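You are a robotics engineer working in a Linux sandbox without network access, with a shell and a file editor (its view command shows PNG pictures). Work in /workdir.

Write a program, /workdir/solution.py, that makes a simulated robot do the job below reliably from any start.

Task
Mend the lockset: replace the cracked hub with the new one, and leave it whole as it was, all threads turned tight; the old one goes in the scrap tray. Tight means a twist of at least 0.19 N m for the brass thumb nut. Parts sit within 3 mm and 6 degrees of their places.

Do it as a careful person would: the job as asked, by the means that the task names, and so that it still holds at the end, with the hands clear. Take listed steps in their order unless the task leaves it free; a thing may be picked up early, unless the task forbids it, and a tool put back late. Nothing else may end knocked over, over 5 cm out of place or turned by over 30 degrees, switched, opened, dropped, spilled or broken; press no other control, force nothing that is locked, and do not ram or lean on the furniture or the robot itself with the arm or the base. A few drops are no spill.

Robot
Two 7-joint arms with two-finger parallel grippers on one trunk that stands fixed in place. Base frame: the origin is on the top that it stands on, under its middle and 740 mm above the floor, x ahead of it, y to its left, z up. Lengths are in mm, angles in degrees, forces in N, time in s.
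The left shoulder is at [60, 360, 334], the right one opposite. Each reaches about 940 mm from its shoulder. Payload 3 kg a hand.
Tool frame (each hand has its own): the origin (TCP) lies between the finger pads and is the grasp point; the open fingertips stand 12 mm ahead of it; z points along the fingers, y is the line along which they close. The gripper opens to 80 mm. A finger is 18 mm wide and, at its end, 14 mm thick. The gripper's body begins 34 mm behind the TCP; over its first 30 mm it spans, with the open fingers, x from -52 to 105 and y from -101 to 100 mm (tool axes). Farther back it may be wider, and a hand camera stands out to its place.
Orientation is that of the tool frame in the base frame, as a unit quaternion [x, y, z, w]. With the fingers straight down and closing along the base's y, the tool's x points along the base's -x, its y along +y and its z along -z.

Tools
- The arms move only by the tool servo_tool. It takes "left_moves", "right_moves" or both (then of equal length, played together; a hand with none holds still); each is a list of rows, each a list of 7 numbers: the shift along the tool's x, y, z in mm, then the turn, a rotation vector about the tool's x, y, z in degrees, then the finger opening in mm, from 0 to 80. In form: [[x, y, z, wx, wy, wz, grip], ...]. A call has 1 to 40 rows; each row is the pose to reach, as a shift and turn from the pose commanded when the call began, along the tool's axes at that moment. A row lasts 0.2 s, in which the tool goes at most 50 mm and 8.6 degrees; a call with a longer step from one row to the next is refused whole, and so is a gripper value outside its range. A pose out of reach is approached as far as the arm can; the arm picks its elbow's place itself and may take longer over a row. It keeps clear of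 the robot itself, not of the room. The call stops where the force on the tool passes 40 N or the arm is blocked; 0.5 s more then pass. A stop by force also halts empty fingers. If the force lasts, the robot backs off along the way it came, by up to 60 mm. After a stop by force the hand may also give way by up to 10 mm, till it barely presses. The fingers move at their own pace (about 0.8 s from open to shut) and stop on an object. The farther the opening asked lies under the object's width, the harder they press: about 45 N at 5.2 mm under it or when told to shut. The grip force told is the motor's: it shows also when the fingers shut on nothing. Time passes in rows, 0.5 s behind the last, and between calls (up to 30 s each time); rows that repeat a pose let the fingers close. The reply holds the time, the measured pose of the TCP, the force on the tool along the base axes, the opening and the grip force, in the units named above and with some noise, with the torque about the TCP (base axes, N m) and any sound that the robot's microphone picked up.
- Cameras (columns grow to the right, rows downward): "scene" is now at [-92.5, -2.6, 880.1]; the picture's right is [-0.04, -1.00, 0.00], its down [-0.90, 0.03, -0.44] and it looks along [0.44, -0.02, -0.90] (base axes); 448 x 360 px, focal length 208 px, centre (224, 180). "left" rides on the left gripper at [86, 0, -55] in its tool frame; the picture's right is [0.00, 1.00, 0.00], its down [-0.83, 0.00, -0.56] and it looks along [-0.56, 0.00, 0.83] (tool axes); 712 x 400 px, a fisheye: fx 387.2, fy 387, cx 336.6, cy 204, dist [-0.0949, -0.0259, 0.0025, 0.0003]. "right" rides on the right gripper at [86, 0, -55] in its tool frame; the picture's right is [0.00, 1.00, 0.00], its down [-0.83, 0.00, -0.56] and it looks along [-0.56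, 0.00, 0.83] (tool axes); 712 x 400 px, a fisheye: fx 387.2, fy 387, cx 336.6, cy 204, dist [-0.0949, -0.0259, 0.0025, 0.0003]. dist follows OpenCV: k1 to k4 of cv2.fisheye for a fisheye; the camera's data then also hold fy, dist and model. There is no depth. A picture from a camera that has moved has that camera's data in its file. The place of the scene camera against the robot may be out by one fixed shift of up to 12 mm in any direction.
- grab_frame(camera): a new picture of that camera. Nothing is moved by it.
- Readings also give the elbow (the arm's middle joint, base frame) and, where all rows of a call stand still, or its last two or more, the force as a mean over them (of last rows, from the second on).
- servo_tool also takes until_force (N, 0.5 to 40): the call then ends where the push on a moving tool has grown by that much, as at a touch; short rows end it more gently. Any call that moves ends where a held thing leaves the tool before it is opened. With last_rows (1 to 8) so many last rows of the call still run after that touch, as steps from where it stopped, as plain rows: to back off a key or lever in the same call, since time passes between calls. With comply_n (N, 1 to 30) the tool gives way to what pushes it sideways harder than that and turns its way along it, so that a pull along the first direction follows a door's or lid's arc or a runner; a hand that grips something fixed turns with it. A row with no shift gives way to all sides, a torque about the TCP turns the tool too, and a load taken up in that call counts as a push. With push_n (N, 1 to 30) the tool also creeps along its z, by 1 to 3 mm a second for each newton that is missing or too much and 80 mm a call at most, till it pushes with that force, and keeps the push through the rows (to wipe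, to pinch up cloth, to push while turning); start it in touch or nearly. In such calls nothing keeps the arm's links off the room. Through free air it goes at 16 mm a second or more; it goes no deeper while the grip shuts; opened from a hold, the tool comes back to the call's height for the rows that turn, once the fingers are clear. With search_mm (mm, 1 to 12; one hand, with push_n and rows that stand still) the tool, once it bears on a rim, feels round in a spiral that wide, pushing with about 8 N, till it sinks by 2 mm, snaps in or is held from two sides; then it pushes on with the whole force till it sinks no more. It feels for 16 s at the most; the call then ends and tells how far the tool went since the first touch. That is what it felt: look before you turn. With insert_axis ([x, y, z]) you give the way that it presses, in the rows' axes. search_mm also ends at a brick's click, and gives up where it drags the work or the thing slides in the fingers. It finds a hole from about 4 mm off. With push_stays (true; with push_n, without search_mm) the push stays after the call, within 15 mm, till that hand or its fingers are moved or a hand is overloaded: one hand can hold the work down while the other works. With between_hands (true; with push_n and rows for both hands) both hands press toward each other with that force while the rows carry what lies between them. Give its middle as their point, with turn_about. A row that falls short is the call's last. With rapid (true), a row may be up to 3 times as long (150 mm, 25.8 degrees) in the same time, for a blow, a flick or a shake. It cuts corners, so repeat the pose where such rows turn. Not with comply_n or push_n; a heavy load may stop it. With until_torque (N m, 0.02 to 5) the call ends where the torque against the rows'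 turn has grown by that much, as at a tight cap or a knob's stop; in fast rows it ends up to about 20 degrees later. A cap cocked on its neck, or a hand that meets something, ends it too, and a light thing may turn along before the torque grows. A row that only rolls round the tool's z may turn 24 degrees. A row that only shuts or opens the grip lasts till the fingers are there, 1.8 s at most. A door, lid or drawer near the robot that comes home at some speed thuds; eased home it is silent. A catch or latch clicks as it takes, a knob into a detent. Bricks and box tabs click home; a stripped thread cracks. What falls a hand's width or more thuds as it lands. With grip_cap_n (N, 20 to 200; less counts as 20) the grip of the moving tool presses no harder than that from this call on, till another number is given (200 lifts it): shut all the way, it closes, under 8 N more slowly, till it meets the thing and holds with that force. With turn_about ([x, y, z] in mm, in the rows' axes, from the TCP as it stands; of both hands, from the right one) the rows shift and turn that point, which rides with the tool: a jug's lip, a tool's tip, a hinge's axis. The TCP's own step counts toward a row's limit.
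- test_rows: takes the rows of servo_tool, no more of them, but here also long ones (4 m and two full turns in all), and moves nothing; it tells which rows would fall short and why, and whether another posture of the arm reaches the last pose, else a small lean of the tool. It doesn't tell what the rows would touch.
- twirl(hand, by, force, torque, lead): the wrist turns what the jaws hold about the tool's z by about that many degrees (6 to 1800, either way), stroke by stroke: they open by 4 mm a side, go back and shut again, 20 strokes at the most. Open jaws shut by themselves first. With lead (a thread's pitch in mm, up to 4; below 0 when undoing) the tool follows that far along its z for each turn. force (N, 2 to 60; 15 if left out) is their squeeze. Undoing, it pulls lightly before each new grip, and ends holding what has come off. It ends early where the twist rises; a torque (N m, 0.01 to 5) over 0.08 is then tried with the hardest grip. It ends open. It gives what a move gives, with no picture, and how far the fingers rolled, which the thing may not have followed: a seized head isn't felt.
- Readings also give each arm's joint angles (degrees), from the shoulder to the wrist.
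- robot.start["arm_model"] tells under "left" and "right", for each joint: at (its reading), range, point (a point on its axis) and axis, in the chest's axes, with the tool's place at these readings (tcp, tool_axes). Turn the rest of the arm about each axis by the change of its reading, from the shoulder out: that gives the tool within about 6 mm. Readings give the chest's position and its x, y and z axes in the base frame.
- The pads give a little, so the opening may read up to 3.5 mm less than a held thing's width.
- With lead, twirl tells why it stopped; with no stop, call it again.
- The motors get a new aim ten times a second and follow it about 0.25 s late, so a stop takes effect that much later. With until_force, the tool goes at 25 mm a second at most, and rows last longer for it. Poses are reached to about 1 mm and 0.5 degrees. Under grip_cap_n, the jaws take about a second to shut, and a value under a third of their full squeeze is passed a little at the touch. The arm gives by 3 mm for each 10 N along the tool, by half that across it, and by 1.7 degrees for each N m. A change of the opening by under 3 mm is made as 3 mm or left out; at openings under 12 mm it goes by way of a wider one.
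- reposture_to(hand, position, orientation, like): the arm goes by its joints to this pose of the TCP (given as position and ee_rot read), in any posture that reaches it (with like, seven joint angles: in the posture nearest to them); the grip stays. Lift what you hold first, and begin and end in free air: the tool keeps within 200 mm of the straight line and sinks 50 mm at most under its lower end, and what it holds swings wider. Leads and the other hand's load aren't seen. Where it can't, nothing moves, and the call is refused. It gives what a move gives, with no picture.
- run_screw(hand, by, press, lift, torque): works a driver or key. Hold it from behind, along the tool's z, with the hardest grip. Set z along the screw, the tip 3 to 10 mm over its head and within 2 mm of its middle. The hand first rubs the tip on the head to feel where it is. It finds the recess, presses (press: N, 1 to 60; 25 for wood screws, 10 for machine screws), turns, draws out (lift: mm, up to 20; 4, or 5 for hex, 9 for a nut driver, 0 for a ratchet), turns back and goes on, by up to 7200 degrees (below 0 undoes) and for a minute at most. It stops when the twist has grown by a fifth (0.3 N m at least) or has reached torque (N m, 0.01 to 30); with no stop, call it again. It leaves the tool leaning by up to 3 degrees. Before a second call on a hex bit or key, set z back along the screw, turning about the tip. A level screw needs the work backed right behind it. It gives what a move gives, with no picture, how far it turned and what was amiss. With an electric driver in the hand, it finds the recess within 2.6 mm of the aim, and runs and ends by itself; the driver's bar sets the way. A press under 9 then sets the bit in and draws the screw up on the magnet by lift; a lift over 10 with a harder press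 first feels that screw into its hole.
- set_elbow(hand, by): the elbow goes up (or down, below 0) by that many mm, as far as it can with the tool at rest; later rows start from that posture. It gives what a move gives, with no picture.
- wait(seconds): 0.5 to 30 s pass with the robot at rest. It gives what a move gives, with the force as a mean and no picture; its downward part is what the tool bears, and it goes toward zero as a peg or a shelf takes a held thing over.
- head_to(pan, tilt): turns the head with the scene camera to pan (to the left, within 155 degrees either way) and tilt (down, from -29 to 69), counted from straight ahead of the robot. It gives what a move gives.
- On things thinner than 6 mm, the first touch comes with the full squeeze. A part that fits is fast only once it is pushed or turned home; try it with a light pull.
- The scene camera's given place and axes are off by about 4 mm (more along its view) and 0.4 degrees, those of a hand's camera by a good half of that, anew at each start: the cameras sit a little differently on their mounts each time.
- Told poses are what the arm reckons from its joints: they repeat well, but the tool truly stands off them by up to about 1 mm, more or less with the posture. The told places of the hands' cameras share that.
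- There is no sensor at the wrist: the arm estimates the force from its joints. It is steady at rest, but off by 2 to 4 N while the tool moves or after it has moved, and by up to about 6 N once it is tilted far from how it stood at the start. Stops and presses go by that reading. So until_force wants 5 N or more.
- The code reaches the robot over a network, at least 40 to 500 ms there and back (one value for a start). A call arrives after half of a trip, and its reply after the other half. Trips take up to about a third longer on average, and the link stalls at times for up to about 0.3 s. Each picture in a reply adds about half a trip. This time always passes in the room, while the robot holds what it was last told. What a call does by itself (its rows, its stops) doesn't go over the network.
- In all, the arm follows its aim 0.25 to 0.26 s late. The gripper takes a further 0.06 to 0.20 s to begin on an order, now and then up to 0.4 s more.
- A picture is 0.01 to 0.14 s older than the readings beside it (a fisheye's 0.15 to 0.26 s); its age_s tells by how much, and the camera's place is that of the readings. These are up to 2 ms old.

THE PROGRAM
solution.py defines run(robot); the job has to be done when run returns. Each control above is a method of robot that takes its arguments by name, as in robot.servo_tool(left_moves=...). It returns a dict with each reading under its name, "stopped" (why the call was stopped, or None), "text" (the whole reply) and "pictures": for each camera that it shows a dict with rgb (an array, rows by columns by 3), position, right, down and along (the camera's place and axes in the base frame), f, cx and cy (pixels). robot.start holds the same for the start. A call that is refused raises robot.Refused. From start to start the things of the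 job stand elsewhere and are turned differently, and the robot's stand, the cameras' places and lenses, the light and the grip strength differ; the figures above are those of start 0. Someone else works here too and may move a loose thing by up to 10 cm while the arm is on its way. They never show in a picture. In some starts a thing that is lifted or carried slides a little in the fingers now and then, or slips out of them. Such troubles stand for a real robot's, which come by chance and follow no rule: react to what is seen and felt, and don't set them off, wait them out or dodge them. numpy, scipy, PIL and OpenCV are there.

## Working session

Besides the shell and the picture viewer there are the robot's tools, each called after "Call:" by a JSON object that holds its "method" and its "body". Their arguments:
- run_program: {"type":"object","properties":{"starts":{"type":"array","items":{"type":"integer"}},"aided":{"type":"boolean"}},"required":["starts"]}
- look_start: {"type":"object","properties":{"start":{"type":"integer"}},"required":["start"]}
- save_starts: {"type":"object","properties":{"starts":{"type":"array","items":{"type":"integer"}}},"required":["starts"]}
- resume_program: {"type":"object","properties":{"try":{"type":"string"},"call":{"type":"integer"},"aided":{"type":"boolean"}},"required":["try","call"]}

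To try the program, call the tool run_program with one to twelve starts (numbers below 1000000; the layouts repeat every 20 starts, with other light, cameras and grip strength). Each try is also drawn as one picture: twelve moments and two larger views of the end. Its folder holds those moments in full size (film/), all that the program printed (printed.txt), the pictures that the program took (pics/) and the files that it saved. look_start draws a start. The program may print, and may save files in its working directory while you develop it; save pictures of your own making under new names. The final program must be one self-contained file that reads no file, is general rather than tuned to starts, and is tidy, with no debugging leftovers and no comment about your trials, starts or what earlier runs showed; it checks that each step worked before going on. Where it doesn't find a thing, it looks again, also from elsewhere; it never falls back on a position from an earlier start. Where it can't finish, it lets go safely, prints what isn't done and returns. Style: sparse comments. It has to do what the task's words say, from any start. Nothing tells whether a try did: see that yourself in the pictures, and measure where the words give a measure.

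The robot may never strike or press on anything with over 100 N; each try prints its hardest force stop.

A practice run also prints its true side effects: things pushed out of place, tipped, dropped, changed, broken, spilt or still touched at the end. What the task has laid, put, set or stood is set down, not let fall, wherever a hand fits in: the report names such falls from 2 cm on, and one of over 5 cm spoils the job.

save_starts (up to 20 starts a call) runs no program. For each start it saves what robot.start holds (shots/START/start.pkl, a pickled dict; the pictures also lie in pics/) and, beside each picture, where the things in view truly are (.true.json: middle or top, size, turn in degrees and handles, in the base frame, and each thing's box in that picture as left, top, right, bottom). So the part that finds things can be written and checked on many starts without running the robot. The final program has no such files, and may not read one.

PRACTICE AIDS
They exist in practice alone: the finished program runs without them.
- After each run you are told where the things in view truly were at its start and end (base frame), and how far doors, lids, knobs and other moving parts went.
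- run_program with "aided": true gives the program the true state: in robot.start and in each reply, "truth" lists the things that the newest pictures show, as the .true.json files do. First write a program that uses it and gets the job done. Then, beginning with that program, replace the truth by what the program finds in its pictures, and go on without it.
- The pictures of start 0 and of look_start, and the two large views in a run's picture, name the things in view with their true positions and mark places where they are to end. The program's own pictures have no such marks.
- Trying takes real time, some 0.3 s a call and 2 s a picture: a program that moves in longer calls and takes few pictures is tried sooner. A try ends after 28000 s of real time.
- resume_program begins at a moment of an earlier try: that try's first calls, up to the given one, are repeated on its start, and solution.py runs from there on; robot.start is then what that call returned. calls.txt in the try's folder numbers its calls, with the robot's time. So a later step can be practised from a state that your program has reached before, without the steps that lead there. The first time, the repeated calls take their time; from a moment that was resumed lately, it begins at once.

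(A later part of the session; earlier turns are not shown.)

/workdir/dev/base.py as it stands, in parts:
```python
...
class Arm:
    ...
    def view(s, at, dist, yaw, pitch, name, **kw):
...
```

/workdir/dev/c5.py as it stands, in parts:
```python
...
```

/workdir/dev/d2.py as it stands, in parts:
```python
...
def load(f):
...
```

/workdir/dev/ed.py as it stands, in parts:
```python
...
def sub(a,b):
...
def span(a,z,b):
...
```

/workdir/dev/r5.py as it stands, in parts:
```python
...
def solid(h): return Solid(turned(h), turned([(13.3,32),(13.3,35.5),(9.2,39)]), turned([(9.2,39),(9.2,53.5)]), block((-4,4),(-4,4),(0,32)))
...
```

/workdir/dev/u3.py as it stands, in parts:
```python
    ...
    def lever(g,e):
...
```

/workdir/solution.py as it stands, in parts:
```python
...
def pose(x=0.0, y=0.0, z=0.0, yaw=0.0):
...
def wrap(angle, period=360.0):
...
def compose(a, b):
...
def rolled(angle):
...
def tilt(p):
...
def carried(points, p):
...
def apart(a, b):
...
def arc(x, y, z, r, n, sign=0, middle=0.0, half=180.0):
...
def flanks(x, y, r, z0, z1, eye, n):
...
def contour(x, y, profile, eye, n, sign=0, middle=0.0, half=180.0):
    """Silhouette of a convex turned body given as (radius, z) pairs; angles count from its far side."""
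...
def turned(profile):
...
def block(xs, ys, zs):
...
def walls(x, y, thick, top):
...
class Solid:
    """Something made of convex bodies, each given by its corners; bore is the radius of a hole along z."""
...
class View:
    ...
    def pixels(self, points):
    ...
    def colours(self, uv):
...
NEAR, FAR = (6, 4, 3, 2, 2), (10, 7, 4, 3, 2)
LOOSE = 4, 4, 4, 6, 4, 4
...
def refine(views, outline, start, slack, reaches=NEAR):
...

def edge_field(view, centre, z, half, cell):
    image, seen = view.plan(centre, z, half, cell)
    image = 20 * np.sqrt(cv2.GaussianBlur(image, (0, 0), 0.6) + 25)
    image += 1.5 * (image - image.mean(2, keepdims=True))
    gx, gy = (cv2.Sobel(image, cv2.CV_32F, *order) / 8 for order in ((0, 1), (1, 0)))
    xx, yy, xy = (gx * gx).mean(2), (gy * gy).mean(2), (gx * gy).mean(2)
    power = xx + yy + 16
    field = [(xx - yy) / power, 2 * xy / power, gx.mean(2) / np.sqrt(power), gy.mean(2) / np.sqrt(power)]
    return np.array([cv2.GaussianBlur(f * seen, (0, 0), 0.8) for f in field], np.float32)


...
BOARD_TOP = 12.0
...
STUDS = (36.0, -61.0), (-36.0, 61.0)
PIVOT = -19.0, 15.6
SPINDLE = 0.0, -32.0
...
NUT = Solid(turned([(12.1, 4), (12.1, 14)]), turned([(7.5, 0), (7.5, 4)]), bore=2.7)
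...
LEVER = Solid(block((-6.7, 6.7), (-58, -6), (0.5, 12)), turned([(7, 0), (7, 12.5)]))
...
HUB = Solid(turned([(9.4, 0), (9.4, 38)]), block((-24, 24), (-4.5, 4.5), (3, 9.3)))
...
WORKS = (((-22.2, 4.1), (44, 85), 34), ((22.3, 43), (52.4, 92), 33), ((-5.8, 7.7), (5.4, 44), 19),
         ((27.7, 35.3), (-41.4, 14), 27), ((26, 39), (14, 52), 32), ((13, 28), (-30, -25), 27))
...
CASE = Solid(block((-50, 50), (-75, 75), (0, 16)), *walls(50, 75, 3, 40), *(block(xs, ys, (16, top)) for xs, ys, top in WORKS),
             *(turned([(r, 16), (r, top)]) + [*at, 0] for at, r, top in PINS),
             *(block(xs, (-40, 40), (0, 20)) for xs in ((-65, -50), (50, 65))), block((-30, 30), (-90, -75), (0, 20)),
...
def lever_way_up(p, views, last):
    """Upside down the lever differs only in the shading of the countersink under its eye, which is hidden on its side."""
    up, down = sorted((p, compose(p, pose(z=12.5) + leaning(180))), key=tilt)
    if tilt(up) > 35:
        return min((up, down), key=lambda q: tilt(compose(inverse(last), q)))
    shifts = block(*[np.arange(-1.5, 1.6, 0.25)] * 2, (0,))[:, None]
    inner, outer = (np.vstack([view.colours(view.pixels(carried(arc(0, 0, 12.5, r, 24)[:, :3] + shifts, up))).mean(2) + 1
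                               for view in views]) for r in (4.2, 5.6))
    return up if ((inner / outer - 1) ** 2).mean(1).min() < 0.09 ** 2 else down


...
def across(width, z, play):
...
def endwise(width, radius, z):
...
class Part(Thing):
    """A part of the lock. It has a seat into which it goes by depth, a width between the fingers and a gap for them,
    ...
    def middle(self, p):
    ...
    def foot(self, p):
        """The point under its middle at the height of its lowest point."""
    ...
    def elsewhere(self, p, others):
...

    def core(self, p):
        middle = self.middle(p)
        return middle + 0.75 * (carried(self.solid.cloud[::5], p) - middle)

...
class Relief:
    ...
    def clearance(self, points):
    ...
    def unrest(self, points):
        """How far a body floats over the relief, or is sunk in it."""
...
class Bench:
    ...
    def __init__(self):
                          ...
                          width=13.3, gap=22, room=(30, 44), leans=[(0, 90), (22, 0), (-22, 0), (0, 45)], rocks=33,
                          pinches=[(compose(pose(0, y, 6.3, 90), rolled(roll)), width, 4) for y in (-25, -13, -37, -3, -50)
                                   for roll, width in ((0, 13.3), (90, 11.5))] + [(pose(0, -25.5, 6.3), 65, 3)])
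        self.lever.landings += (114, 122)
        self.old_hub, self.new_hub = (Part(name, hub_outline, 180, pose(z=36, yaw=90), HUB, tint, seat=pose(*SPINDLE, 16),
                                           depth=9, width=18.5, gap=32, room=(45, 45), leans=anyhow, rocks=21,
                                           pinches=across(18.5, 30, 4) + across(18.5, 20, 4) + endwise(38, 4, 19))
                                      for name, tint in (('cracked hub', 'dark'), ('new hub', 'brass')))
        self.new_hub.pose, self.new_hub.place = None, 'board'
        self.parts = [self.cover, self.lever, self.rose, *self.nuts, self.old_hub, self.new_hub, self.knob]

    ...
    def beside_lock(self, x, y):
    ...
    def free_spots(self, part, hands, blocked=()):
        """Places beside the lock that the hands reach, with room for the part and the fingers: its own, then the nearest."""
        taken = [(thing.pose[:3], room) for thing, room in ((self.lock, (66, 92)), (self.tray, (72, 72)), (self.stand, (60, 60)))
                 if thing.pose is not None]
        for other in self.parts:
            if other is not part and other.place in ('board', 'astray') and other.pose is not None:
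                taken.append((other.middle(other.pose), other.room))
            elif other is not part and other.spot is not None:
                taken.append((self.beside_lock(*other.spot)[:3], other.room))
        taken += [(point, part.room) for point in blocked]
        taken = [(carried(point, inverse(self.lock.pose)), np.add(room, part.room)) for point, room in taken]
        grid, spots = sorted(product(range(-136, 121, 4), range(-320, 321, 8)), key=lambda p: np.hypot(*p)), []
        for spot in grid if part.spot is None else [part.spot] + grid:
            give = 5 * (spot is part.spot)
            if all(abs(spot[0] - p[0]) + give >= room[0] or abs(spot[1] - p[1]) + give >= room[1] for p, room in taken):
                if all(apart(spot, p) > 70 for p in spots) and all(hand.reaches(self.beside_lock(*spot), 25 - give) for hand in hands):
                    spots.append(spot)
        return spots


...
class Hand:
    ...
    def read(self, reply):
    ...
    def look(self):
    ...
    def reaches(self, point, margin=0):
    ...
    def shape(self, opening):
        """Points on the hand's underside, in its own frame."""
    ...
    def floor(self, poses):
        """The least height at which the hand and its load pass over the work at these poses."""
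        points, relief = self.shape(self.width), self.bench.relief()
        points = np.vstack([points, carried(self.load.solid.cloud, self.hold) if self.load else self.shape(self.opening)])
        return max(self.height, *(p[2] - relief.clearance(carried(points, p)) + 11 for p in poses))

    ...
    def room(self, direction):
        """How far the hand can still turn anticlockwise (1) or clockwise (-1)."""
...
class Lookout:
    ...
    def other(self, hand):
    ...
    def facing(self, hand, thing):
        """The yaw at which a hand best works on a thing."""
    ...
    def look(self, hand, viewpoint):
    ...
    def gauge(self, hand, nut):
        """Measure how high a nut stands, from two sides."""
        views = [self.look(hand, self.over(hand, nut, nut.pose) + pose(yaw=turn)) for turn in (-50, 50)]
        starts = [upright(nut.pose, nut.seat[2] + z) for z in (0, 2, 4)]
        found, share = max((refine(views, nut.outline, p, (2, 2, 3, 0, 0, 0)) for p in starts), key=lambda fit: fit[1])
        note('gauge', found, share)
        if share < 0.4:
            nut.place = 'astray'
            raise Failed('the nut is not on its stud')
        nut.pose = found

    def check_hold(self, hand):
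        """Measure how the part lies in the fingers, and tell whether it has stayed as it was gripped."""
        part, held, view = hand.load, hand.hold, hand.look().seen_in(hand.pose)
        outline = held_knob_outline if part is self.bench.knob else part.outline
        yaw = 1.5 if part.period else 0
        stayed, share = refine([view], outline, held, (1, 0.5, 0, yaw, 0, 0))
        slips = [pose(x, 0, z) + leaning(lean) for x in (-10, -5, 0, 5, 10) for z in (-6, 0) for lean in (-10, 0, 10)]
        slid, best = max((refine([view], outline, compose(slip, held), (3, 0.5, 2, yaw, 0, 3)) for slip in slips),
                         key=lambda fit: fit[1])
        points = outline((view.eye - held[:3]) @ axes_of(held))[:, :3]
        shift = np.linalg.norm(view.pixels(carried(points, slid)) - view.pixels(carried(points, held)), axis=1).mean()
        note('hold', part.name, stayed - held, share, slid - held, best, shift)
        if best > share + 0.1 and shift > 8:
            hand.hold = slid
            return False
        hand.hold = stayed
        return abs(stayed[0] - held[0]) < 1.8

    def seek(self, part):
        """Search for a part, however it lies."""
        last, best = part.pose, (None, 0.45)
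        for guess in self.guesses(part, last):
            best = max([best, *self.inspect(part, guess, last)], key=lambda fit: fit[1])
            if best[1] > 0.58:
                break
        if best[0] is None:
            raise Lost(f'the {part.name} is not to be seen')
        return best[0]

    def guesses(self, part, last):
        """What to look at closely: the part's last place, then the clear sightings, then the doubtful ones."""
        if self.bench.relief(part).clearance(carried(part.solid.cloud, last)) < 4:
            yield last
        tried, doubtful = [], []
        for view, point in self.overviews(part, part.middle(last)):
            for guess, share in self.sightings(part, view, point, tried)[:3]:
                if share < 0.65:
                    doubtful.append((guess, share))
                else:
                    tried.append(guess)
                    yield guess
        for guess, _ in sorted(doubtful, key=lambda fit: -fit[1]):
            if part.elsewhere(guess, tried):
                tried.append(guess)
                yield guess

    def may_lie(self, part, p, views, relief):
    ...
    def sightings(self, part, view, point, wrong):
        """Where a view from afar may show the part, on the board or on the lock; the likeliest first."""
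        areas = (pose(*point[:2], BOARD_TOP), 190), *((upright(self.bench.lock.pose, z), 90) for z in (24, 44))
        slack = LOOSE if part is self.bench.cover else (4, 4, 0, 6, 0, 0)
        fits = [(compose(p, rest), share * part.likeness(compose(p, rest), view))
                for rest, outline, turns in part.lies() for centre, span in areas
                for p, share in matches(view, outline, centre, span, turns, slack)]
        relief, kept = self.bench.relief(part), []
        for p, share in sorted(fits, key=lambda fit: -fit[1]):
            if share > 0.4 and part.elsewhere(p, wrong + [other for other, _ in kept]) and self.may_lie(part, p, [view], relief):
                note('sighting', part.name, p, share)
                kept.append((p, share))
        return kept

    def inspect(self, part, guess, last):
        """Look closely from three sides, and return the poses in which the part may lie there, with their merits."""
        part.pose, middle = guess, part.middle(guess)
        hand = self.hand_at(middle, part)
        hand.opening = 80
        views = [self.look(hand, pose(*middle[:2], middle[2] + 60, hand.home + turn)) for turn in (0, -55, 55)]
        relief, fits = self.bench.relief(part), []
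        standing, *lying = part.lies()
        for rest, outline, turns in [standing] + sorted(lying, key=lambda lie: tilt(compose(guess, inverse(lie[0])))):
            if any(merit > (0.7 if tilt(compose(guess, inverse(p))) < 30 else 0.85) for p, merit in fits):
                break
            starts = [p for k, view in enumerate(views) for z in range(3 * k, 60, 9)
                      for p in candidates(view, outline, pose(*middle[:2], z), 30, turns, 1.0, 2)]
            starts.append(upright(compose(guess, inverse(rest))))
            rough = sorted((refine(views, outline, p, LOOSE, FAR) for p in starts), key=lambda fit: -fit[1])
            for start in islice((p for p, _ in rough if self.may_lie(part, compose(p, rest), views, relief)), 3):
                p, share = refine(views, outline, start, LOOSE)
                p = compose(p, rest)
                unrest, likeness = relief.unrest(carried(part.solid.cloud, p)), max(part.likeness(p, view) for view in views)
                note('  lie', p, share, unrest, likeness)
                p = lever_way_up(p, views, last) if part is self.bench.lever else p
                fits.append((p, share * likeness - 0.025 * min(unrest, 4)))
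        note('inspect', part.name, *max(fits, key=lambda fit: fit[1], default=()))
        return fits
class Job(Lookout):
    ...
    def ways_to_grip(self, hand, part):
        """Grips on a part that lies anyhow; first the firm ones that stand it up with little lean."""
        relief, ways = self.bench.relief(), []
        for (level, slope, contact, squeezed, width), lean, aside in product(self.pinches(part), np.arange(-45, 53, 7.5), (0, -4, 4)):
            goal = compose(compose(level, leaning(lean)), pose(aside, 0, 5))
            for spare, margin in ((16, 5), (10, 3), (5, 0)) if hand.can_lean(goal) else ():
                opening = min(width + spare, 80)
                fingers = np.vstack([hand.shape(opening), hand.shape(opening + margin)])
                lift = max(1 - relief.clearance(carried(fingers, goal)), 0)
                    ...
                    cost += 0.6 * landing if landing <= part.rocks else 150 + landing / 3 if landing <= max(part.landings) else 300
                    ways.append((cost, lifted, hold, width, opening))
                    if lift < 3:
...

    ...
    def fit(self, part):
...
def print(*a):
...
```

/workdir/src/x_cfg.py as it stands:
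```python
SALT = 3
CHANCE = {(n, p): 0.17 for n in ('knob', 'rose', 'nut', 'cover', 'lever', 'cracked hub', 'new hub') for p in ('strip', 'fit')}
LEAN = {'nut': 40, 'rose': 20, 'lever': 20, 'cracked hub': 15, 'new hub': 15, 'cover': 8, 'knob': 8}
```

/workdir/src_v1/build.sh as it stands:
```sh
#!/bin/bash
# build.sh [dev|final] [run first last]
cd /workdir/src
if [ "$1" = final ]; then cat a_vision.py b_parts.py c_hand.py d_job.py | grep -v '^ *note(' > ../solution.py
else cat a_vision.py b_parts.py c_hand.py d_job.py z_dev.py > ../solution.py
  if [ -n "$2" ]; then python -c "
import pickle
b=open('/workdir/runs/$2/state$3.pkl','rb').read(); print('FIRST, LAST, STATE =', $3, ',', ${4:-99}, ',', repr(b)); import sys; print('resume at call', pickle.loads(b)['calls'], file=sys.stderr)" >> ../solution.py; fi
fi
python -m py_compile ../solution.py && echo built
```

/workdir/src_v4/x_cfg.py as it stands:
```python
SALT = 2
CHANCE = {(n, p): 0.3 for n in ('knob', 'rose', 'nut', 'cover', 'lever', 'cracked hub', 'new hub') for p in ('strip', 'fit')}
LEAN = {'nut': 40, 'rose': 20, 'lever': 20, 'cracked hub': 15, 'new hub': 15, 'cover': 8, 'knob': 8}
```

```bash
cd /workdir; cp -r src src_v5; src/build.sh final; wc solution.py; python - <<'E'
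import ast,re
s=open('/workdir/solution.py').read(); t=ast.parse(s)
names=[n.name for n in ast.walk(t) if isinstance(n,(ast.FunctionDef,ast.ClassDef))]+[x.id for n in t.body if isinstance(n,ast.Assign) for tt in n.targets for x in ast.walk(tt) if isinstance(x,ast.Name)]
names+=[a.asname or a.name for n in t.body if isinstance(n,(ast.Import,ast.ImportFrom)) for a in n.names]
names+=list({n.attr for n in ast.walk(t) if isinstance(n,ast.Attribute) and isinstance(n.ctx,ast.Store)})
print([n for n in names if len(re.findall(r'\b'+n+r'\b',s))<2])
for f in ast.walk(t):
    if isinstance(f,ast.FunctionDef):
        st={n.id for n in ast.walk(f) if isinstance(n,ast.Name) and isinstance(n.ctx,ast.Store)}|{a.arg for a in f.args.args}
        ld={n.id for n in ast.walk(f) if isinstance(n,ast.Name) and isinstance(n.ctx,ast.Load)}
        u=st-ld-{'_','self'}
        if u: print(f.name,u)
E
awk 'length>120 {print FILENAME":"FNR": "$0}' src/[a-e]_*.py | grep -v "note(" | sed 's/src\///'
```

```text
built
 1481  8859 71822 solution.py
['run']
candidates {'score'}
nut_top {'eye'}
lever_outline {'eye'}
a_vision.py:83: # An outline is rows of point, anticlockwise tangent and polarity (1 lighter inside, -1 darker, less if unsure, 0 either).
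a_vision.py:106:     return np.c_[x + r * np.cos(a), y + r * np.sin(a), np.full(n, z), -np.sin(a), np.cos(a), np.zeros(n), np.full(n, sign)]
a_vision.py:330:             score += -sign * (nx * f[2] + ny * f[3]) if abs(sign) == 1 else (nx * nx - ny * ny) * f[0] + 2 * nx * ny * f[1]
a_vision.py:343:     return sorted((refine([view], outline, p, slack, FAR if slack is LOOSE else NEAR) for p in starts), key=lambda fit: -fit[1])
b_parts.py:23: PINS = (PIVOT, 6, 26), (PIVOT, 3, 38), ((-29, -15), 2, 33), *((stud, r, top) for stud in STUDS for r, top in ((6, 40), (2.5, 55)))
b_parts.py:24: CASE = Solid(block((-50, 50), (-75, 75), (0, 16)), *walls(50, 75, 3, 40), *(block(xs, ys, (16, top)) for xs, ys, top in WORKS),
b_parts.py:76:     """Upside down the lever differs only in the shading of the countersink under its eye, which is hidden on its side."""
b_parts.py:81:     inner, outer = (np.vstack([view.colours(view.pixels(carried(arc(0, 0, 12.5, r, 24)[:, :3] + shifts, up))).mean(2) + 1
b_parts.py:97:     return np.vstack([contour(0, 0, [(2.5, 0), (2.5, 11), (1.5, 12)], eye, 12, 0, 0, 80), flanks(0, 0, 2.5, 1, 11, eye, 8)])
b_parts.py:130:             return pose(guess[0] + (i - half) * cell, guess[1] + (j - half) * cell, 16, 90 * (sides[0] > sides[1]) - angle)
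c_bench.py:1: # A pinch is a pose on a part whose y axis the fingers close along, the width there, and how far along z they may be off.
c_bench.py:12:     """Something to be found. period is its outline's symmetry in degrees (0: round), over the hand's pose for a look."""
c_bench.py:64:             yield rest, partial(seen_from, outline, rest), np.arange(0, 1 if alike else 360, 10 if self.solid is NUT else 6)
c_bench.py:125:         self.lever = Part('lever', lever_outline, 360, pose(0, -13, 15, 90), LEVER, 'light', seat=pose(*PIVOT, 26), depth=12.5,
c_bench.py:127:                           pinches=[(compose(pose(0, y, 6.3, 90), rolled(roll)), width, 4) for y in (-25, -13, -37, -3, -50)
c_bench.py:130:         self.old_hub, self.new_hub = (Part(name, hub_outline, 180, pose(z=36, yaw=90), HUB, tint, seat=pose(*SPINDLE, 16),
c_bench.py:153:         if any(other.solid is part.solid and np.linalg.norm(other.middle(other.pose) - middle) < 12 for other in others):
c_bench.py:169:         """Places beside the lock that the hands reach, with room for the part and the fingers: its own, then the nearest."""
c_bench.py:170:         taken = [(thing.pose[:3], room) for thing, room in ((self.lock, (66, 92)), (self.tray, (72, 72)), (self.stand, (60, 60)))
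c_bench.py:183:                 if all(apart(spot, p) > 70 for p in spots) and all(hand.reaches(self.beside_lock(*spot), 25 - give) for hand in hands):
c_hand.py:84:         points = np.vstack([points, carried(self.load.solid.cloud, self.hold) if self.load else self.shape(self.opening)])
d_look.py:235:             if share > 0.4 and part.elsewhere(p, wrong + [other for other, _ in kept]) and self.may_lie(part, p, [view], relief):
d_look.py:258:                 unrest, likeness = relief.unrest(carried(part.solid.cloud, p)), max(part.likeness(p, view) for view in views)
e_job.py:15:                 *(step for nut in bench.nuts for step in (('put a nut on', self.fit, nut), ('tighten it', self.tighten, nut))),
e_job.py:79:             if abs(turn) < 58 and carried(hand.shape(0), attitude)[:, 2].min() > part.foot(compose(attitude, hold))[2] - 2.5:
e_job.py:96:         for (level, slope, contact, squeezed, width), lean, aside in product(self.pinches(part), np.arange(-45, 53, 7.5), (0, -4, 4)):
e_job.py:107:                     cost = (max(abs(lean), tilt(attitude)) + tilt(hold) / 4 + abs(wrap(goal[3] - self.facing(hand, part))) / 20
e_job.py:109:                     cost += 0.6 * landing if landing <= part.rocks else 150 + landing / 3 if landing <= max(part.landings) else 300
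e_job.py:153:         roomy = sorted(spots, key=lambda spot: abs(apart(spot, hand.shoulder) - 520) / 15 - relief.clearance(elbow_room + spot))
```

```bash
cd /workdir; cat > dev/e1.py <<'E'
exec(open('/workdir/dev/ed.py').read())
sub("# An outline is rows of point, anticlockwise tangent and polarity (1 lighter inside, -1 darker, less if unsure, 0 either).",
    "# An outline is rows of point, anticlockwise tangent and polarity (1 lighter inside, -1 darker, less if unsure).")
sub("""    return np.c_[x + r * np.cos(a), y + r * np.sin(a), np.full(n, z), -np.sin(a), np.cos(a), np.zeros(n), np.full(n, sign)]
""","""    cos, sin = np.cos(a), np.sin(a)
    return np.c_[x + r * cos, y + r * sin, np.full(n, z), -sin, cos, np.zeros(n), np.full(n, sign)]
""")
sub("""            score += -sign * (nx * f[2] + ny * f[3]) if abs(sign) == 1 else (nx * nx - ny * ny) * f[0] + 2 * nx * ny * f[1]
""","""            if abs(sign) == 1:
                score -= sign * (nx * f[2] + ny * f[3])
            else:
                score += (nx * nx - ny * ny) * f[0] + 2 * nx * ny * f[1]
""")
sub("""    return sorted((refine([view], outline, p, slack, FAR if slack is LOOSE else NEAR) for p in starts), key=lambda fit: -fit[1])
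""","""    return ranked(refine([view], outline, p, slack, FAR if slack is LOOSE else NEAR) for p in starts)
""")
sub("def edge_field(","""def ranked(fits):
    return sorted(fits, key=lambda fit: -fit[1])


def edge_field(""")
span("PINS = (PIVOT","             *(turned([(r, 16)",'''PINS = ((PIVOT, 6, 26), (PIVOT, 3, 38), ((-29, -15), 2, 33),
        *((stud, r, top) for stud in STUDS for r, top in ((6, 40), (2.5, 55))))
CASE = Solid(block((-50, 50), (-75, 75), (0, 16)), *walls(50, 75, 3, 40),
             *(block(xs, ys, (16, top)) for xs, ys, top in WORKS),
''')
sub('"""Upside down the lever differs only in the shading of the countersink under its eye, which is hidden on its side."""',
    '"""Upside down the lever differs only in the shading of the countersink under its eye; on its side, not at all."""')
span("    inner, outer = (np.vstack([view.colours(","    return up if",'''    rings = [carried(arc(0, 0, 12.5, r, 24)[:, :3] + shifts, up) for r in (4.2, 5.6)]
    inner, outer = (np.vstack([view.colours(view.pixels(ring)).mean(2) + 1 for view in views]) for ring in rings)
''')
sub("""    return np.vstack([contour(0, 0, [(2.5, 0), (2.5, 11), (1.5, 12)], eye, 12, 0, 0, 80), flanks(0, 0, 2.5, 1, 11, eye, 8)])
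""","""    return np.vstack([contour(0, 0, [(2.5, 0), (2.5, 11), (1.5, 12)], eye, 12, 0, 0, 80),
                      flanks(0, 0, 2.5, 1, 11, eye, 8)])
""")
sub("""            return pose(guess[0] + (i - half) * cell, guess[1] + (j - half) * cell, 16, 90 * (sides[0] > sides[1]) - angle)
""","""            x, y = guess[:2] + (np.array([i, j]) - half) * cell
            return pose(x, y, BOARD_TOP + 4, 90 * (sides[0] > sides[1]) - angle)
""")
sub("# A pinch is a pose on a part whose y axis the fingers close along, the width there, and how far along z they may be off.",
    "# A pinch is a pose on a part whose y axis the fingers close along, the width there, and their play along its z.")
sub('''"""Something to be found. period is its outline's symmetry in degrees (0: round), over the hand's pose for a look."""''',
    '''"""Something to be found: period is its outline's symmetry in degrees (0: round), over the hand's pose for it."""''')
sub("""            yield rest, partial(seen_from, outline, rest), np.arange(0, 1 if alike else 360, 10 if self.solid is NUT else 6)
""","""            turns = np.arange(0, 1 if alike else 360, 10 if self.solid is NUT else 6)
            yield rest, partial(seen_from, outline, rest), turns
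""")
span("        self.lever = Part('lever'","        self.new_hub.pose, self.new_hub.place",'''        along = [(compose(pose(0, y, 6.3, 90), rolled(roll)), width, 4)
                 for y in (-25, -13, -37, -3, -50) for roll, width in ((0, 13.3), (90, 11.5))]
        self.lever = Part('lever', lever_outline, 360, pose(0, -13, 15, 90), LEVER, 'light', seat=pose(*PIVOT, 26),
                          depth=12.5, width=13.3, gap=22, room=(30, 44), leans=[(0, 90), (22, 0), (-22, 0), (0, 45)],
                          rocks=33, pinches=along + [(pose(0, -25.5, 6.3), 65, 3)])
        self.lever.landings += (114, 122)
        self.old_hub, self.new_hub = (
            Part(name, hub_outline, 180, pose(z=36, yaw=90), HUB, tint, seat=pose(*SPINDLE, 16), depth=9,
                 width=18.5, gap=32, room=(45, 45), leans=anyhow, rocks=21,
                 pinches=across(18.5, 30, 4) + across(18.5, 20, 4) + endwise(38, 4, 19))
            for name, tint in (('cracked hub', 'dark'), ('new hub', 'brass')))
''')
sub("""        if any(other.solid is part.solid and np.linalg.norm(other.middle(other.pose) - middle) < 12 for other in others):
""","""        twins = [other.middle(other.pose) for other in others if other.solid is part.solid]
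        if any(np.linalg.norm(twin - middle) < 12 for twin in twins):
""")
span('''        """Places beside the lock that the hands reach''',"        for other in self.parts:\n            if other is not part and other.place",'''        """Places beside the lock in the hands' reach, with room for the part: its own, then the nearest."""
        rooms = (self.lock, (66, 92)), (self.tray, (72, 72)), (self.stand, (60, 60))
        taken = [(thing.pose[:3], room) for thing, room in rooms if thing.pose is not None]
''')
sub("""            if all(abs(spot[0] - p[0]) + give >= room[0] or abs(spot[1] - p[1]) + give >= room[1] for p, room in taken):
                if all(apart(spot, p) > 70 for p in spots) and all(hand.reaches(self.beside_lock(*spot), 25 - give) for hand in hands):
                    spots.append(spot)
""","""            if (all(abs(spot[0] - p[0]) + give >= room[0] or abs(spot[1] - p[1]) + give >= room[1] for p, room in taken)
                    and all(apart(spot, p) > 70 for p in spots)
                    and all(hand.reaches(self.beside_lock(*spot), 25 - give) for hand in hands)):
                spots.append(spot)
""")
sub("""        points, relief = self.shape(self.width), self.bench.relief()
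        points = np.vstack([points, carried(self.load.solid.cloud, self.hold) if self.load else self.shape(self.opening)])
""","""        more = carried(self.load.solid.cloud, self.hold) if self.load else self.shape(self.opening)
        points, relief = np.vstack([self.shape(self.width), more]), self.bench.relief()
""")
sub("""        for p, share in sorted(fits, key=lambda fit: -fit[1]):
            if share > 0.4 and part.elsewhere(p, wrong + [other for other, _ in kept]) and self.may_lie(part, p, [view], relief):
""","""        for p, share in ranked(fits):
            new = part.elsewhere(p, wrong + [other for other, _ in kept])
            if share > 0.4 and new and self.may_lie(part, p, [view], relief):
""")
sub("""                unrest, likeness = relief.unrest(carried(part.solid.cloud, p)), max(part.likeness(p, view) for view in views)
""","""                unrest = relief.unrest(carried(part.solid.cloud, p))
                likeness = max(part.likeness(p, view) for view in views)
""")
sub("sorted(doubtful, key=lambda fit: -fit[1])","ranked(doubtful)")
sub("rough = sorted((refine(views, outline, p, LOOSE, FAR) for p in starts), key=lambda fit: -fit[1])","rough = ranked(refine(views, outline, p, LOOSE, FAR) for p in starts)")
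sub("best = max([best, *self.inspect(part, guess, last)], key=lambda fit: fit[1])","best = ranked([best, *self.inspect(part, guess, last)])[0]")
sub("found, share = max((refine(views, nut.outline, p, (2, 2, 3, 0, 0, 0)) for p in starts), key=lambda fit: fit[1])","found, share = ranked(refine(views, nut.outline, p, (2, 2, 3, 0, 0, 0)) for p in starts)[0]")
sub("""        slid, best = max((refine([view], outline, compose(slip, held), (3, 0.5, 2, yaw, 0, 3)) for slip in slips),
                         key=lambda fit: fit[1])
""","""        slid, best = ranked(refine([view], outline, compose(slip, held), (3, 0.5, 2, yaw, 0, 3)) for slip in slips)[0]
""")
sub("""                *(step for nut in bench.nuts for step in (('put a nut on', self.fit, nut), ('tighten it', self.tighten, nut))),
""","""                *((what, step, nut) for nut in bench.nuts
                  for what, step in (('put a nut on', self.fit), ('tighten it', self.tighten))),
""")
sub("""            if abs(turn) < 58 and carried(hand.shape(0), attitude)[:, 2].min() > part.foot(compose(attitude, hold))[2] - 2.5:
""","""            lowest = carried(hand.shape(0), attitude)[:, 2].min()
            if abs(turn) < 58 and lowest > part.foot(compose(attitude, hold))[2] - 2.5:
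""")
sub("""        for (level, slope, contact, squeezed, width), lean, aside in product(self.pinches(part), np.arange(-45, 53, 7.5), (0, -4, 4)):
""","""        for pinch, lean, aside in product(self.pinches(part), np.arange(-45, 53, 7.5), (0, -4, 4)):
            level, slope, contact, squeezed, width = pinch
""")
span("                    cost = (max(abs(lean)","                    ways.append(",'''                    cost = (max(abs(lean), tilt(attitude)) + tilt(hold) / 4 + 3 * lift + 2 * slope + abs(aside) / 2
                            + abs(wrap(goal[3] - self.facing(hand, part))) / 20 + 100 / spare
                            + 20 * (width != part.width) + part.bother(landing))
''')
sub("    def core(self, p):",'''    def bother(self, lean):
        """What it costs to set it down at a lean: little if it rocks upright, much if it must be gripped afresh."""
        if lean <= self.rocks:
            return 0.6 * lean
        return 150 + lean / 3 if lean <= max(self.landings) else 300

    def core(self, p):''')
sub("""        roomy = sorted(spots, key=lambda spot: abs(apart(spot, hand.shoulder) - 520) / 15 - relief.clearance(elbow_room + spot))
""","""        roomy = sorted(spots, key=lambda p: abs(apart(p, hand.shoulder) - 520) / 15 - relief.clearance(elbow_room + p))
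""")
E
python dev/e1.py; awk 'length>120 {print FILENAME":"FNR": "$0}' src/[a-e]_*.py | grep -v "note(" | sed 's/src\///'; src/build.sh final; grep -n "^class \|^FLIP\|^# " solution.py; python - <<'E'
import re
L=open('/workdir/solution.py').read().split('\n')
for i,l in enumerate(L):
    if re.match(r'(class|def) ',l) and not (L[i-1]=='' and L[i-2]=='') and not L[i-2].startswith('#'): print('blank?',i+1,l)
    if i>2 and l and L[i-1]==L[i-2]==L[i-3]=='': print('3 blanks',i+1,l)
E
```

```text
built
13:class Failed(Exception):
17:class Lost(Failed):
21:class Short(Failed):
25:# A pose is x, y, z, the yaw, and the lean about x and y (mm, degrees).
83:# An outline is rows of point, anticlockwise tangent and polarity (1 lighter inside, -1 darker, less if unsure).
161:class Solid:
199:class View:
354:# The parts, each in its own frame with z = 0 at its foot; the lock's frame has z = 0 on the table.
373:# The lock's case with its works, and the cleats, the board and the leaflet round it.
491:# A pinch is a pose on a part whose y axis the fingers close along, the width there, and their play along its z.
501:class Thing:
513:class Part(Thing):
564:class Relief:
600:class Bench:
689:FLIP = np.array([-1.0, 1.0, -1.0])  # between the tool's axes and a pose's, whose z points up
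696:# What faces the work: of a finger, and of the gripper's body, the two boxes on it, and the wrist.
704:class Hand:
896:class Lookout:
1150:class Job(Lookout):
blank? 1150 class Job(Lookout):
```

```bash
cd /workdir; tail -c 30 src/d_look.py | xxd | tail -2; printf '\n\n' >> src/d_look.py; src/build.sh final; grep -n -B3 "^class Job" solution.py; python dev/c5.py 2>&1 | head -3; EXTRA="x_drop.py x_cfg.py" src/build.sh dev
```

```text
built
1149-        return fits
1150-
1151-
1152:class Job(Lookout):
22 208 [-0.18  0.31 -0.05] 0.78 [ -0.16 -17.74  -0.02] 0.43 [ 3.61 -3.73 -0.07] 0.39
22 233 [-0.14  0.49 -0.07] 0.82 [ -0.12 -16.71  -0.14] 0.45 [ 3.66 -3.59 -0.11] 0.36
22 303 [ 0.    0.08 -0.02] 0.91 [  0.08 -16.91  -0.01] 0.42 [ 3.81 -4.03 -0.16] 0.38
built
bash: xxd: command not found
```

Call:
{"method": "run_program", "body": {"starts": [42,43,44,45,46,47,48,49], "aided": true}}

```text
start 42: the program ran to its end; ended at 974 s after 488 calls; force stops 0; side effects: none; picture: runs/031_start42/film.png
truly, at the start (base frame, mm): new hub middle [358.0, -132.0, 31.0], turned -146.0 degrees; lock cover middle [375.0, 120.0, 49.0], turned -90.0 degrees; knob rose middle [375.0, 88.0, 49.0], turned -90.0 degrees; porcelain door knob middle [375.0, 88.0, 64.0], turned -90.0 degrees; brass thumb nut middle [339.0, 181.0, 50.0], turned -90.0 degrees; brass thumb nut middle [411.0, 59.0, 50.0], turned -90.0 degrees; scrap tray top [455.0, -195.0, 16.0], turned -90.0 degrees; lock leaflet middle [655.0, 120.0, 133.0], turned -90.0 degrees; scrap tray middle [455.0, -195.0, 23.0], turned -90.0 degrees; wax tin middle [940.0, 360.0, 175.0], turned 90.0 degrees; drop cloth middle [479.0, -439.0, 25.0], its own corners [[558.0, -536.0, 7.0], [511.0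, -442.0, 1.0], [560.0, -362.0, 40.0], [396.0, -436.0, 3.0]], 16% lying open; lock case middle [375.0, 129.0, 34.0], turned -90.0 degrees; lock work board middle [375.0, 120.0, 24.0], turned -90.0 degrees; wax pad middle [930.0, 520.0, 175.0]
truly, at the end (base frame, mm): lock cover middle [375.0, 121.0, 48.0], turned -90.0 degrees; knob rose middle [375.0, 89.0, 49.0], turned -91.0 degrees; porcelain door knob middle [375.0, 88.0, 64.0], turned -93.0 degrees; brass thumb nut middle [338.0, 181.0, 50.0], turned 64.0 degrees; brass thumb nut middle [410.0, 59.0, 50.0], turned -121.0 degrees; cracked hub middle [456.0, -196.0, 35.0], turned -90.0 degrees; scrap tray top [455.0, -195.0, 16.0], turned -90.0 degrees; drop cloth middle [479.0, -439.0, 25.0], its own corners [[558.0, -536.0, 7.0], [511.0, -442.0, 1.0], [560.0, -362.0, 40.0], [396.0, -436.0, 3.0]], 16% lying open; small spray bottle trigger middle [890.0, 670.0, 340.0], turned to -0.0 degrees (shut 0.0, open 20.0); filler spreader middle [881.0, -407.0, 169.0], turned 95.0 degrees; scrap tray middle [455.0, -195.0, 23.0], turned -90.0 degrees
truly, parts that move: small spray bottle trigger turns from 0 (shut) to 20 (open) degrees: -0 at the start, -0 to -0 on the way, -0 at the end
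!!! DROPPING nut
Trying again: the nut slipped out of the fingers.
Trying again: the rose is not where it was.
!!! DROPPING knob
Trying again: the knob slipped out of the fingers.
The lock is mended.

start 43: the program ran to its end; ended at 1460 s after 657 calls; force stops 0; side effects: none; picture: runs/031_start43/film.png
truly, at the start (base frame, mm): new hub middle [280.0, -17.0, 31.0], turned 159.0 degrees; lock cover middle [375.0, 120.0, 49.0], turned -90.0 degrees; knob rose middle [375.0, 88.0, 49.0], turned -90.0 degrees; porcelain door knob middle [375.0, 88.0, 64.0], turned -90.0 degrees; brass thumb nut middle [339.0, 181.0, 50.0], turned -90.0 degrees; brass thumb nut middle [411.0, 59.0, 50.0], turned -90.0 degrees; scrap tray top [391.0, -163.0, 16.0], turned -169.0 degrees; lock leaflet middle [655.0, 120.0, 133.0], turned -90.0 degrees; lock case middle [375.0, 128.0, 34.0], turned -90.0 degrees; wax tin middle [940.0, 360.0, 175.0], turned 90.0 degrees; lock work board middle [375.0, 120.0, 24.0], turned -90.0 degrees; scrap tray middle [391.0, -163.0, 23.0], turned -169.0 degrees; wax pad middle [930.0, 520.0, 175.0]
truly, at the end (base frame, mm): lock cover middle [374.0, 122.0, 48.0], turned -90.0 degrees; knob rose middle [374.0, 90.0, 49.0], turned -91.0 degrees; porcelain door knob middle [373.0, 90.0, 64.0], turned -90.0 degrees; brass thumb nut middle [337.0, 182.0, 50.0], turned 80.0 degrees; brass thumb nut middle [409.0, 60.0, 50.0], turned -121.0 degrees; cracked hub middle [390.0, -163.0, 35.0], turned -90.0 degrees; scrap tray top [390.0, -163.0, 16.0], turned -169.0 degrees; drop cloth middle [478.0, -440.0, 25.0], its own corners [[558.0, -537.0, 7.0], [511.0, -443.0, 1.0], [560.0, -362.0, 40.0], [396.0, -436.0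, 3.0]], 16% lying open; filler spreader middle [881.0, -407.0, 169.0], turned 95.0 degrees
Trying again: the nut slipped out of the fingers.
!!! DROPPING cover
Trying again: the cover slipped out of the fingers.
!!! DROPPING lever
Trying again: the lever slipped out of the fingers.
Trying again: the cover slipped out of the fingers.
The lock is mended.

start 44: the program ran to its end; ended at 545 s after 268 calls; force stops 0; side effects: none; picture: runs/031_start44/film.png
truly, at the start (base frame, mm): new hub middle [255.0, 56.0, 31.0], turned 36.0 degrees; lock cover middle [375.0, 220.0, 49.0], turned -90.0 degrees; knob rose middle [375.0, 188.0, 49.0], turned -90.0 degrees; porcelain door knob middle [375.0, 188.0, 64.0], turned -90.0 degrees; brass thumb nut middle [339.0, 281.0, 50.0], turned -90.0 degrees; brass thumb nut middle [411.0, 159.0, 50.0], turned -90.0 degrees; scrap tray top [382.0, -54.0, 16.0], turned -4.0 degrees; lock leaflet middle [655.0, 220.0, 133.0], turned -90.0 degrees; scrap tray middle [382.0, -54.0, 23.0], turned -4.0 degrees; lock case middle [375.0, 229.0, 34.0], turned -90.0 degrees; lock work board middle [375.0, 220.0, 24.0], turned -90.0 degrees; paint brush middle [1002.0, 18.0, 167.0], turned 170.0 degrees
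truly, at the end (base frame, mm): new hub middle [255.0, 56.0, 31.0], turned 36.0 degrees; latch lever middle [414.0, 216.0, 38.0], turned -90.0 degrees; lock cover middle [242.0, 220.0, 21.0], turned -90.0 degrees; knob rose middle [374.0, 93.0, 18.0], turned -90.0 degrees; porcelain door knob middle [474.0, 519.0, 57.0], turned -90.0 degrees; brass thumb nut middle [462.0, 102.0, 19.0], turned -36.0 degrees; brass thumb nut middle [478.0, 149.0, 19.0], turned -75.0 degrees; cracked hub middle [375.0, 188.0, 35.0], turned -90.0 degrees; scrap tray top [382.0, -54.0, 16.0], turned -4.0 degrees; drop cloth middle [479.0, -339.0, 25.0], its own corners [[558.0, -436.0, 7.0], [511.0, -342.0, 1.0], [560.0, -262.0, 40.0], [396.0, -336.0, 3.0]], 16% lying open; lock leaflet middle [655.0, 220.0, 133.0], turned -90.0 degrees; lock case middle [375.0, 228.0, 34.0], turned -90.0 degrees; lock work board middle [374.0, 220.0, 24.0], turned -90.0 degrees
!!! DROPPING cover
Trying again: the cover slipped out of the fingers.
!!! DROPPING lever
Trying again: the lever slipped out of the fingers.
Trying again: the fingers did not get at the lever.
Trying again: the fingers did not get at the lever.
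Trying again: the fingers did not get at the lever.
Trying again: the fingers did not get at the lever.
Trying again: the fingers did not get at the lever.
Trying again: the fingers did not get at the lever.
Stopped: the fingers did not get at the lever. Not done: take the lever off, scrap the cracked hub, fit the ne

start 45: the program ran to its end; ended at 858 s after 424 calls; force stops 0; side effects: none; picture: runs/031_start45/film.png
truly, at the start (base frame, mm): new hub middle [219.0, -61.0, 31.0], turned -142.0 degrees; lock cover middle [325.0, 70.0, 49.0], turned -90.0 degrees; knob rose middle [325.0, 38.0, 49.0], turned -90.0 degrees; porcelain door knob middle [325.0, 38.0, 64.0], turned -90.0 degrees; brass thumb nut middle [361.0, 9.0, 50.0], turned -90.0 degrees; scrap tray top [342.0, -146.0, 16.0], turned 46.0 degrees; lock leaflet middle [608.0, 108.0, 133.0], turned -91.0 degrees; wax tin middle [890.0, 310.0, 175.0], turned 90.0 degrees; filler spreader middle [831.0, -457.0, 169.0], turned 95.0 degrees; wax pad middle [880.0, 470.0, 175.0]; paint brush middle [952.0, -132.0, 167.0], turned 170.0 degrees; drop cloth middle [428.0, -490.0, 25.0], its own corners [[508.0, -587.0, 7.0], [461.0, -493.0, 1.0], [510.0, -412.0, 40.0], [346.0, -486.0, 3.0]], 16% lying open; scrap tray middle [342.0, -146.0, 23.0], turned 46.0 degrees; small spray bottle middle [840.0, 650.0, 272.0], turned 90.0 degrees; lock case middle [325.0, 78.0, 34.0], turned -90.0 degrees
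truly, at the end (base frame, mm): lock cover middle [328.0, 71.0, 48.0], turned -90.0 degrees; knob rose middle [327.0, 39.0, 49.0], turned -90.0 degrees; porcelain door knob middle [327.0, 38.0, 64.0], turned -90.0 degrees; brass thumb nut middle [291.0, 132.0, 50.0], turned -33.0 degrees; brass thumb nut middle [362.0, 9.0, 50.0], turned -110.0 degrees; cracked hub middle [344.0, -145.0, 35.0], turned -90.0 degrees; scrap tray top [343.0, -146.0, 16.0], turned 46.0 degrees; drop cloth middle [428.0, -490.0, 25.0], its own corners [[508.0, -587.0, 7.0], [461.0, -493.0, 1.0], [510.0, -412.0, 40.0], [346.0, -486.0, 3.0]], 16% lying open; small spray bottle trigger middle [840.0, 619.0, 340.0], turned to -0.0 degrees (shut 0.0, open 20.0); filler spreader middle [831.0, -457.0, 169.0], turned 95.0 degrees; small spray bottle middle [840.0, 650.0, 272.0], turned 90.0 degrees; wax pad middle [880.0, 470.0, 175.0]
truly, parts that move: small spray bottle trigger turns from 0 (shut) to 20 (open) degrees: -0 at the start, -0 to -0 on the way, -0 at the end
!!! DROPPING nut
Trying again: the nut slipped out of the fingers.
!!! DROPPING rose
Trying again: the rose slipped out of the fingers.
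The lock is mended.

start 46: the program ran to its end; ended at 1083 s after 312 calls; force stops 0; side effects: none; picture: runs/031_start46/film.png
truly, at the start (base frame, mm): new hub middle [345.0, -61.0, 31.0], turned -99.0 degrees; lock cover middle [375.0, 70.0, 49.0], turned -90.0 degrees; knob rose middle [375.0, 38.0, 49.0], turned -90.0 degrees; porcelain door knob middle [375.0, 38.0, 64.0], turned -90.0 degrees; brass thumb nut middle [339.0, 131.0, 50.0], turned -90.0 degrees; brass thumb nut middle [411.0, 9.0, 50.0], turned -90.0 degrees; scrap tray top [455.0, -245.0, 16.0], turned -90.0 degrees; lock leaflet middle [658.0, 91.0, 133.0], turned -90.0 degrees; scrap tray middle [455.0, -245.0, 23.0], turned -90.0 degrees; lock case middle [375.0, 78.0, 34.0], turned -90.0 degrees; drop cloth middle [478.0, -490.0, 25.0], its own corners [[558.0, -587.0, 7.0], [511.0, -493.0, 1.0], [560.0, -412.0, 40.0], [396.0, -486.0, 3.0]], 16% lying open; lock work board middle [375.0, 70.0, 24.0], turned -90.0 degrees; filler spreader middle [881.0, -457.0, 169.0], turned 95.0 degrees; wax tin middle [940.0, 310.0, 175.0], turned 90.0 degrees
truly, at the end (base frame, mm): new hub middle [345.0, -61.0, 31.0], turned -99.0 degrees; latch lever middle [471.0, 69.0, 18.0], turned -90.0 degrees; lock cover middle [251.0, 70.0, 21.0], turned -90.0 degrees; knob rose middle [375.0, 199.0, 18.0], turned -90.0 degrees; porcelain door knob middle [476.0, 370.0, 57.0], turned -90.0 degrees; brass thumb nut middle [480.0, 141.0, 19.0], turned -74.0 degrees; brass thumb nut middle [479.0, -4.0, 19.0], turned -92.0 degrees; cracked hub middle [388.0, -58.0, 22.0], turned -10.0 degrees; scrap tray top [455.0, -245.0, 16.0], turned -90.0 degrees; drop cloth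 middle [478.0, -490.0, 25.0], its own corners [[558.0, -587.0, 7.0], [511.0, -493.0, 1.0], [560.0, -412.0, 40.0], [396.0, -486.0, 3.0]], 16% lying open; scrap tray middle [455.0, -245.0, 23.0], turned -90.0 degrees; small spray bottle trigger middle [890.0, 619.0, 340.0], turned to -0.0 degrees (shut 0.0, open 20.0); filler spreader middle [881.0, -457.0, 169.0], turned 95.0 degrees; small spray bottle middle [890.0, 650.0, 272.0], turned 90.0 degrees
truly, parts that move: small spray bottle trigger turns from 0 (shut) to 20 (open) degrees: -0 at the start, -0 to -0 on the way, -0 at the end
!!! DROPPING cracked hub
Trying again: the cracked hub slipped out of the fingers.
Stopped: the cracked hub is not to be seen. Not done: scrap the cracked hub, fit the new hub, fit the lever, f

start 47: the program ran to its end; ended at 1391 s after 530 calls; force stops 0; side effects: none; picture: runs/031_start47/film.png
truly, at the start (base frame, mm): new hub middle [320.0, -2.0, 31.0], turned 16.0 degrees; lock cover middle [375.0, 170.0, 49.0], turned -90.0 degrees; knob rose middle [375.0, 138.0, 49.0], turned -90.0 degrees; porcelain door knob middle [375.0, 138.0, 64.0], turned -90.0 degrees; brass thumb nut middle [339.0, 231.0, 50.0], turned -90.0 degrees; brass thumb nut middle [411.0, 109.0, 50.0], turned -90.0 degrees; scrap tray top [455.0, -145.0, 16.0], turned -90.0 degrees; scrap tray middle [455.0, -145.0, 23.0], turned -90.0 degrees; lock leaflet middle [659.0, 157.0, 133.0], turned -89.0 degrees; lock case middle [375.0, 178.0, 34.0], turned -90.0 degrees; lock work board middle [375.0, 170.0, 24.0], turned -90.0 degrees; drop cloth middle [478.0, -390.0, 25.0], its own corners [[558.0, -487.0, 7.0], [511.0, -393.0, 1.0], [560.0, -312.0, 40.0],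 [396.0, -386.0, 3.0]], 16% lying open; wax tin middle [940.0, 410.0, 175.0], turned 90.0 degrees; paint brush middle [1002.0, -32.0, 167.0], turned 170.0 degrees
truly, at the end (base frame, mm): lock cover middle [376.0, 170.0, 48.0], turned -90.0 degrees; knob rose middle [375.0, 137.0, 49.0], turned -90.0 degrees; porcelain door knob middle [376.0, 137.0, 64.0], turned -90.0 degrees; brass thumb nut middle [340.0, 230.0, 50.0], turned 29.0 degrees; brass thumb nut middle [411.0, 108.0, 50.0], turned -100.0 degrees; cracked hub middle [454.0, -147.0, 35.0], turned -90.0 degrees; scrap tray top [455.0, -145.0, 16.0], turned -90.0 degrees; drop cloth middle [478.0, -390.0, 25.0], its own corners [[558.0, -487.0, 7.0], [511.0, -393.0, 1.0], [560.0, -312.0, 40.0], [396.0, -386.0, 3.0]], 16% lying open
!!! DROPPING nut
Trying again: the nut slipped out of the fingers.
!!! DROPPING cover
Trying again: the cover slipped out of the fingers.
The lock is mended.

start 48: the program ran to its end; ended at 887 s after 443 calls; force stops 0; side effects: none; picture: runs/031_start48/film.png
truly, at the start (base frame, mm): new hub middle [322.0, -12.0, 31.0], turned 95.0 degrees; lock cover middle [375.0, 170.0, 49.0], turned -90.0 degrees; knob rose middle [375.0, 138.0, 49.0], turned -90.0 degrees; porcelain door knob middle [375.0, 138.0, 64.0], turned -90.0 degrees; brass thumb nut middle [339.0, 231.0, 50.0], turned -90.0 degrees; brass thumb nut middle [411.0, 109.0, 50.0], turned -90.0 degrees; scrap tray top [455.0, -145.0, 16.0], turned -90.0 degrees; scrap tray middle [455.0, -145.0, 23.0], turned -90.0 degrees; lock case middle [375.0, 178.0, 34.0], turned -90.0 degrees; lock leaflet middle [655.0, 170.0, 133.0], turned -90.0 degrees; lock work board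 middle [375.0, 170.0, 24.0], turned -90.0 degrees; drop cloth middle [478.0, -390.0, 25.0], its own corners [[558.0, -487.0, 7.0], [511.0, -393.0, 1.0], [560.0, -312.0, 40.0], [396.0, -386.0, 3.0]], 16% lying open; filler spreader middle [881.0, -357.0, 169.0], turned 95.0 degrees
truly, at the end (base frame, mm): lock cover middle [375.0, 169.0, 48.0], turned -90.0 degrees; knob rose middle [374.0, 136.0, 49.0], turned -97.0 degrees; porcelain door knob middle [375.0, 136.0, 64.0], turned -115.0 degrees; brass thumb nut middle [340.0, 230.0, 50.0], turned -85.0 degrees; brass thumb nut middle [411.0, 108.0, 50.0], turned -100.0 degrees; cracked hub middle [456.0, -146.0, 35.0], turned -90.0 degrees; scrap tray top [455.0, -146.0, 16.0], turned -90.0 degrees; drop cloth middle [478.0, -390.0, 25.0], its own corners [[558.0, -487.0, 7.0], [511.0, -393.0, 1.0], [560.0, -312.0, 40.0], [396.0, -386.0, 3.0]], 16% lying open
!!! DROPPING knob
Trying again: the knob slipped out of the fingers.
The lock is mended.

start 49: the program ran to its end; ended at 1414 s after 579 calls; force stops 0; side effects: none; picture: runs/031_start49/film.png
truly, at the start (base frame, mm): new hub middle [335.0, 94.0, 31.0], turned 107.0 degrees; lock cover middle [375.0, 220.0, 49.0], turned -90.0 degrees; knob rose middle [375.0, 188.0, 49.0], turned -90.0 degrees; porcelain door knob middle [375.0, 188.0, 64.0], turned -90.0 degrees; brass thumb nut middle [339.0, 281.0, 50.0], turned -90.0 degrees; brass thumb nut middle [411.0, 159.0, 50.0], turned -90.0 degrees; scrap tray top [455.0, -95.0, 16.0], turned -90.0 degrees; lock case middle [375.0, 228.0, 34.0], turned -90.0 degrees; lock leaflet middle [655.0, 220.0, 133.0], turned -90.0 degrees; lock work board middle [375.0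, 220.0, 24.0], turned -90.0 degrees; scrap tray middle [455.0, -95.0, 23.0], turned -90.0 degrees
truly, at the end (base frame, mm): lock cover middle [376.0, 222.0, 48.0], turned -90.0 degrees; knob rose middle [376.0, 189.0, 49.0], turned -90.0 degrees; porcelain door knob middle [375.0, 189.0, 64.0], turned -87.0 degrees; brass thumb nut middle [340.0, 282.0, 50.0], turned -59.0 degrees; brass thumb nut middle [411.0, 159.0, 50.0], turned -165.0 degrees; cracked hub middle [456.0, -96.0, 35.0], turned -90.0 degrees; scrap tray top [455.0, -95.0, 16.0], turned -90.0 degrees; drop cloth middle [478.0, -340.0, 25.0], its own corners [[558.0, -437.0, 7.0], [511.0, -343.0, 1.0], [560.0, -262.0, 40.0], [396.0, -336.0, 3.0]], 16% lying open; lock leaflet middle [655.0, 220.0, 133.0], turned -90.0 degrees; lock case middle [376.0, 229.0, 34.0], turned -90.0 degrees; lock work board middle [375.0, 220.0, 24.0], turned -90.0 degrees
!!! DROPPING cover
Trying again: the cover slipped out of the fingers.
!!! DROPPING nut
Trying again: the nut slipped out of the fingers.
Trying again: the knob slipped out of the fingers.
The lock is mended.
```

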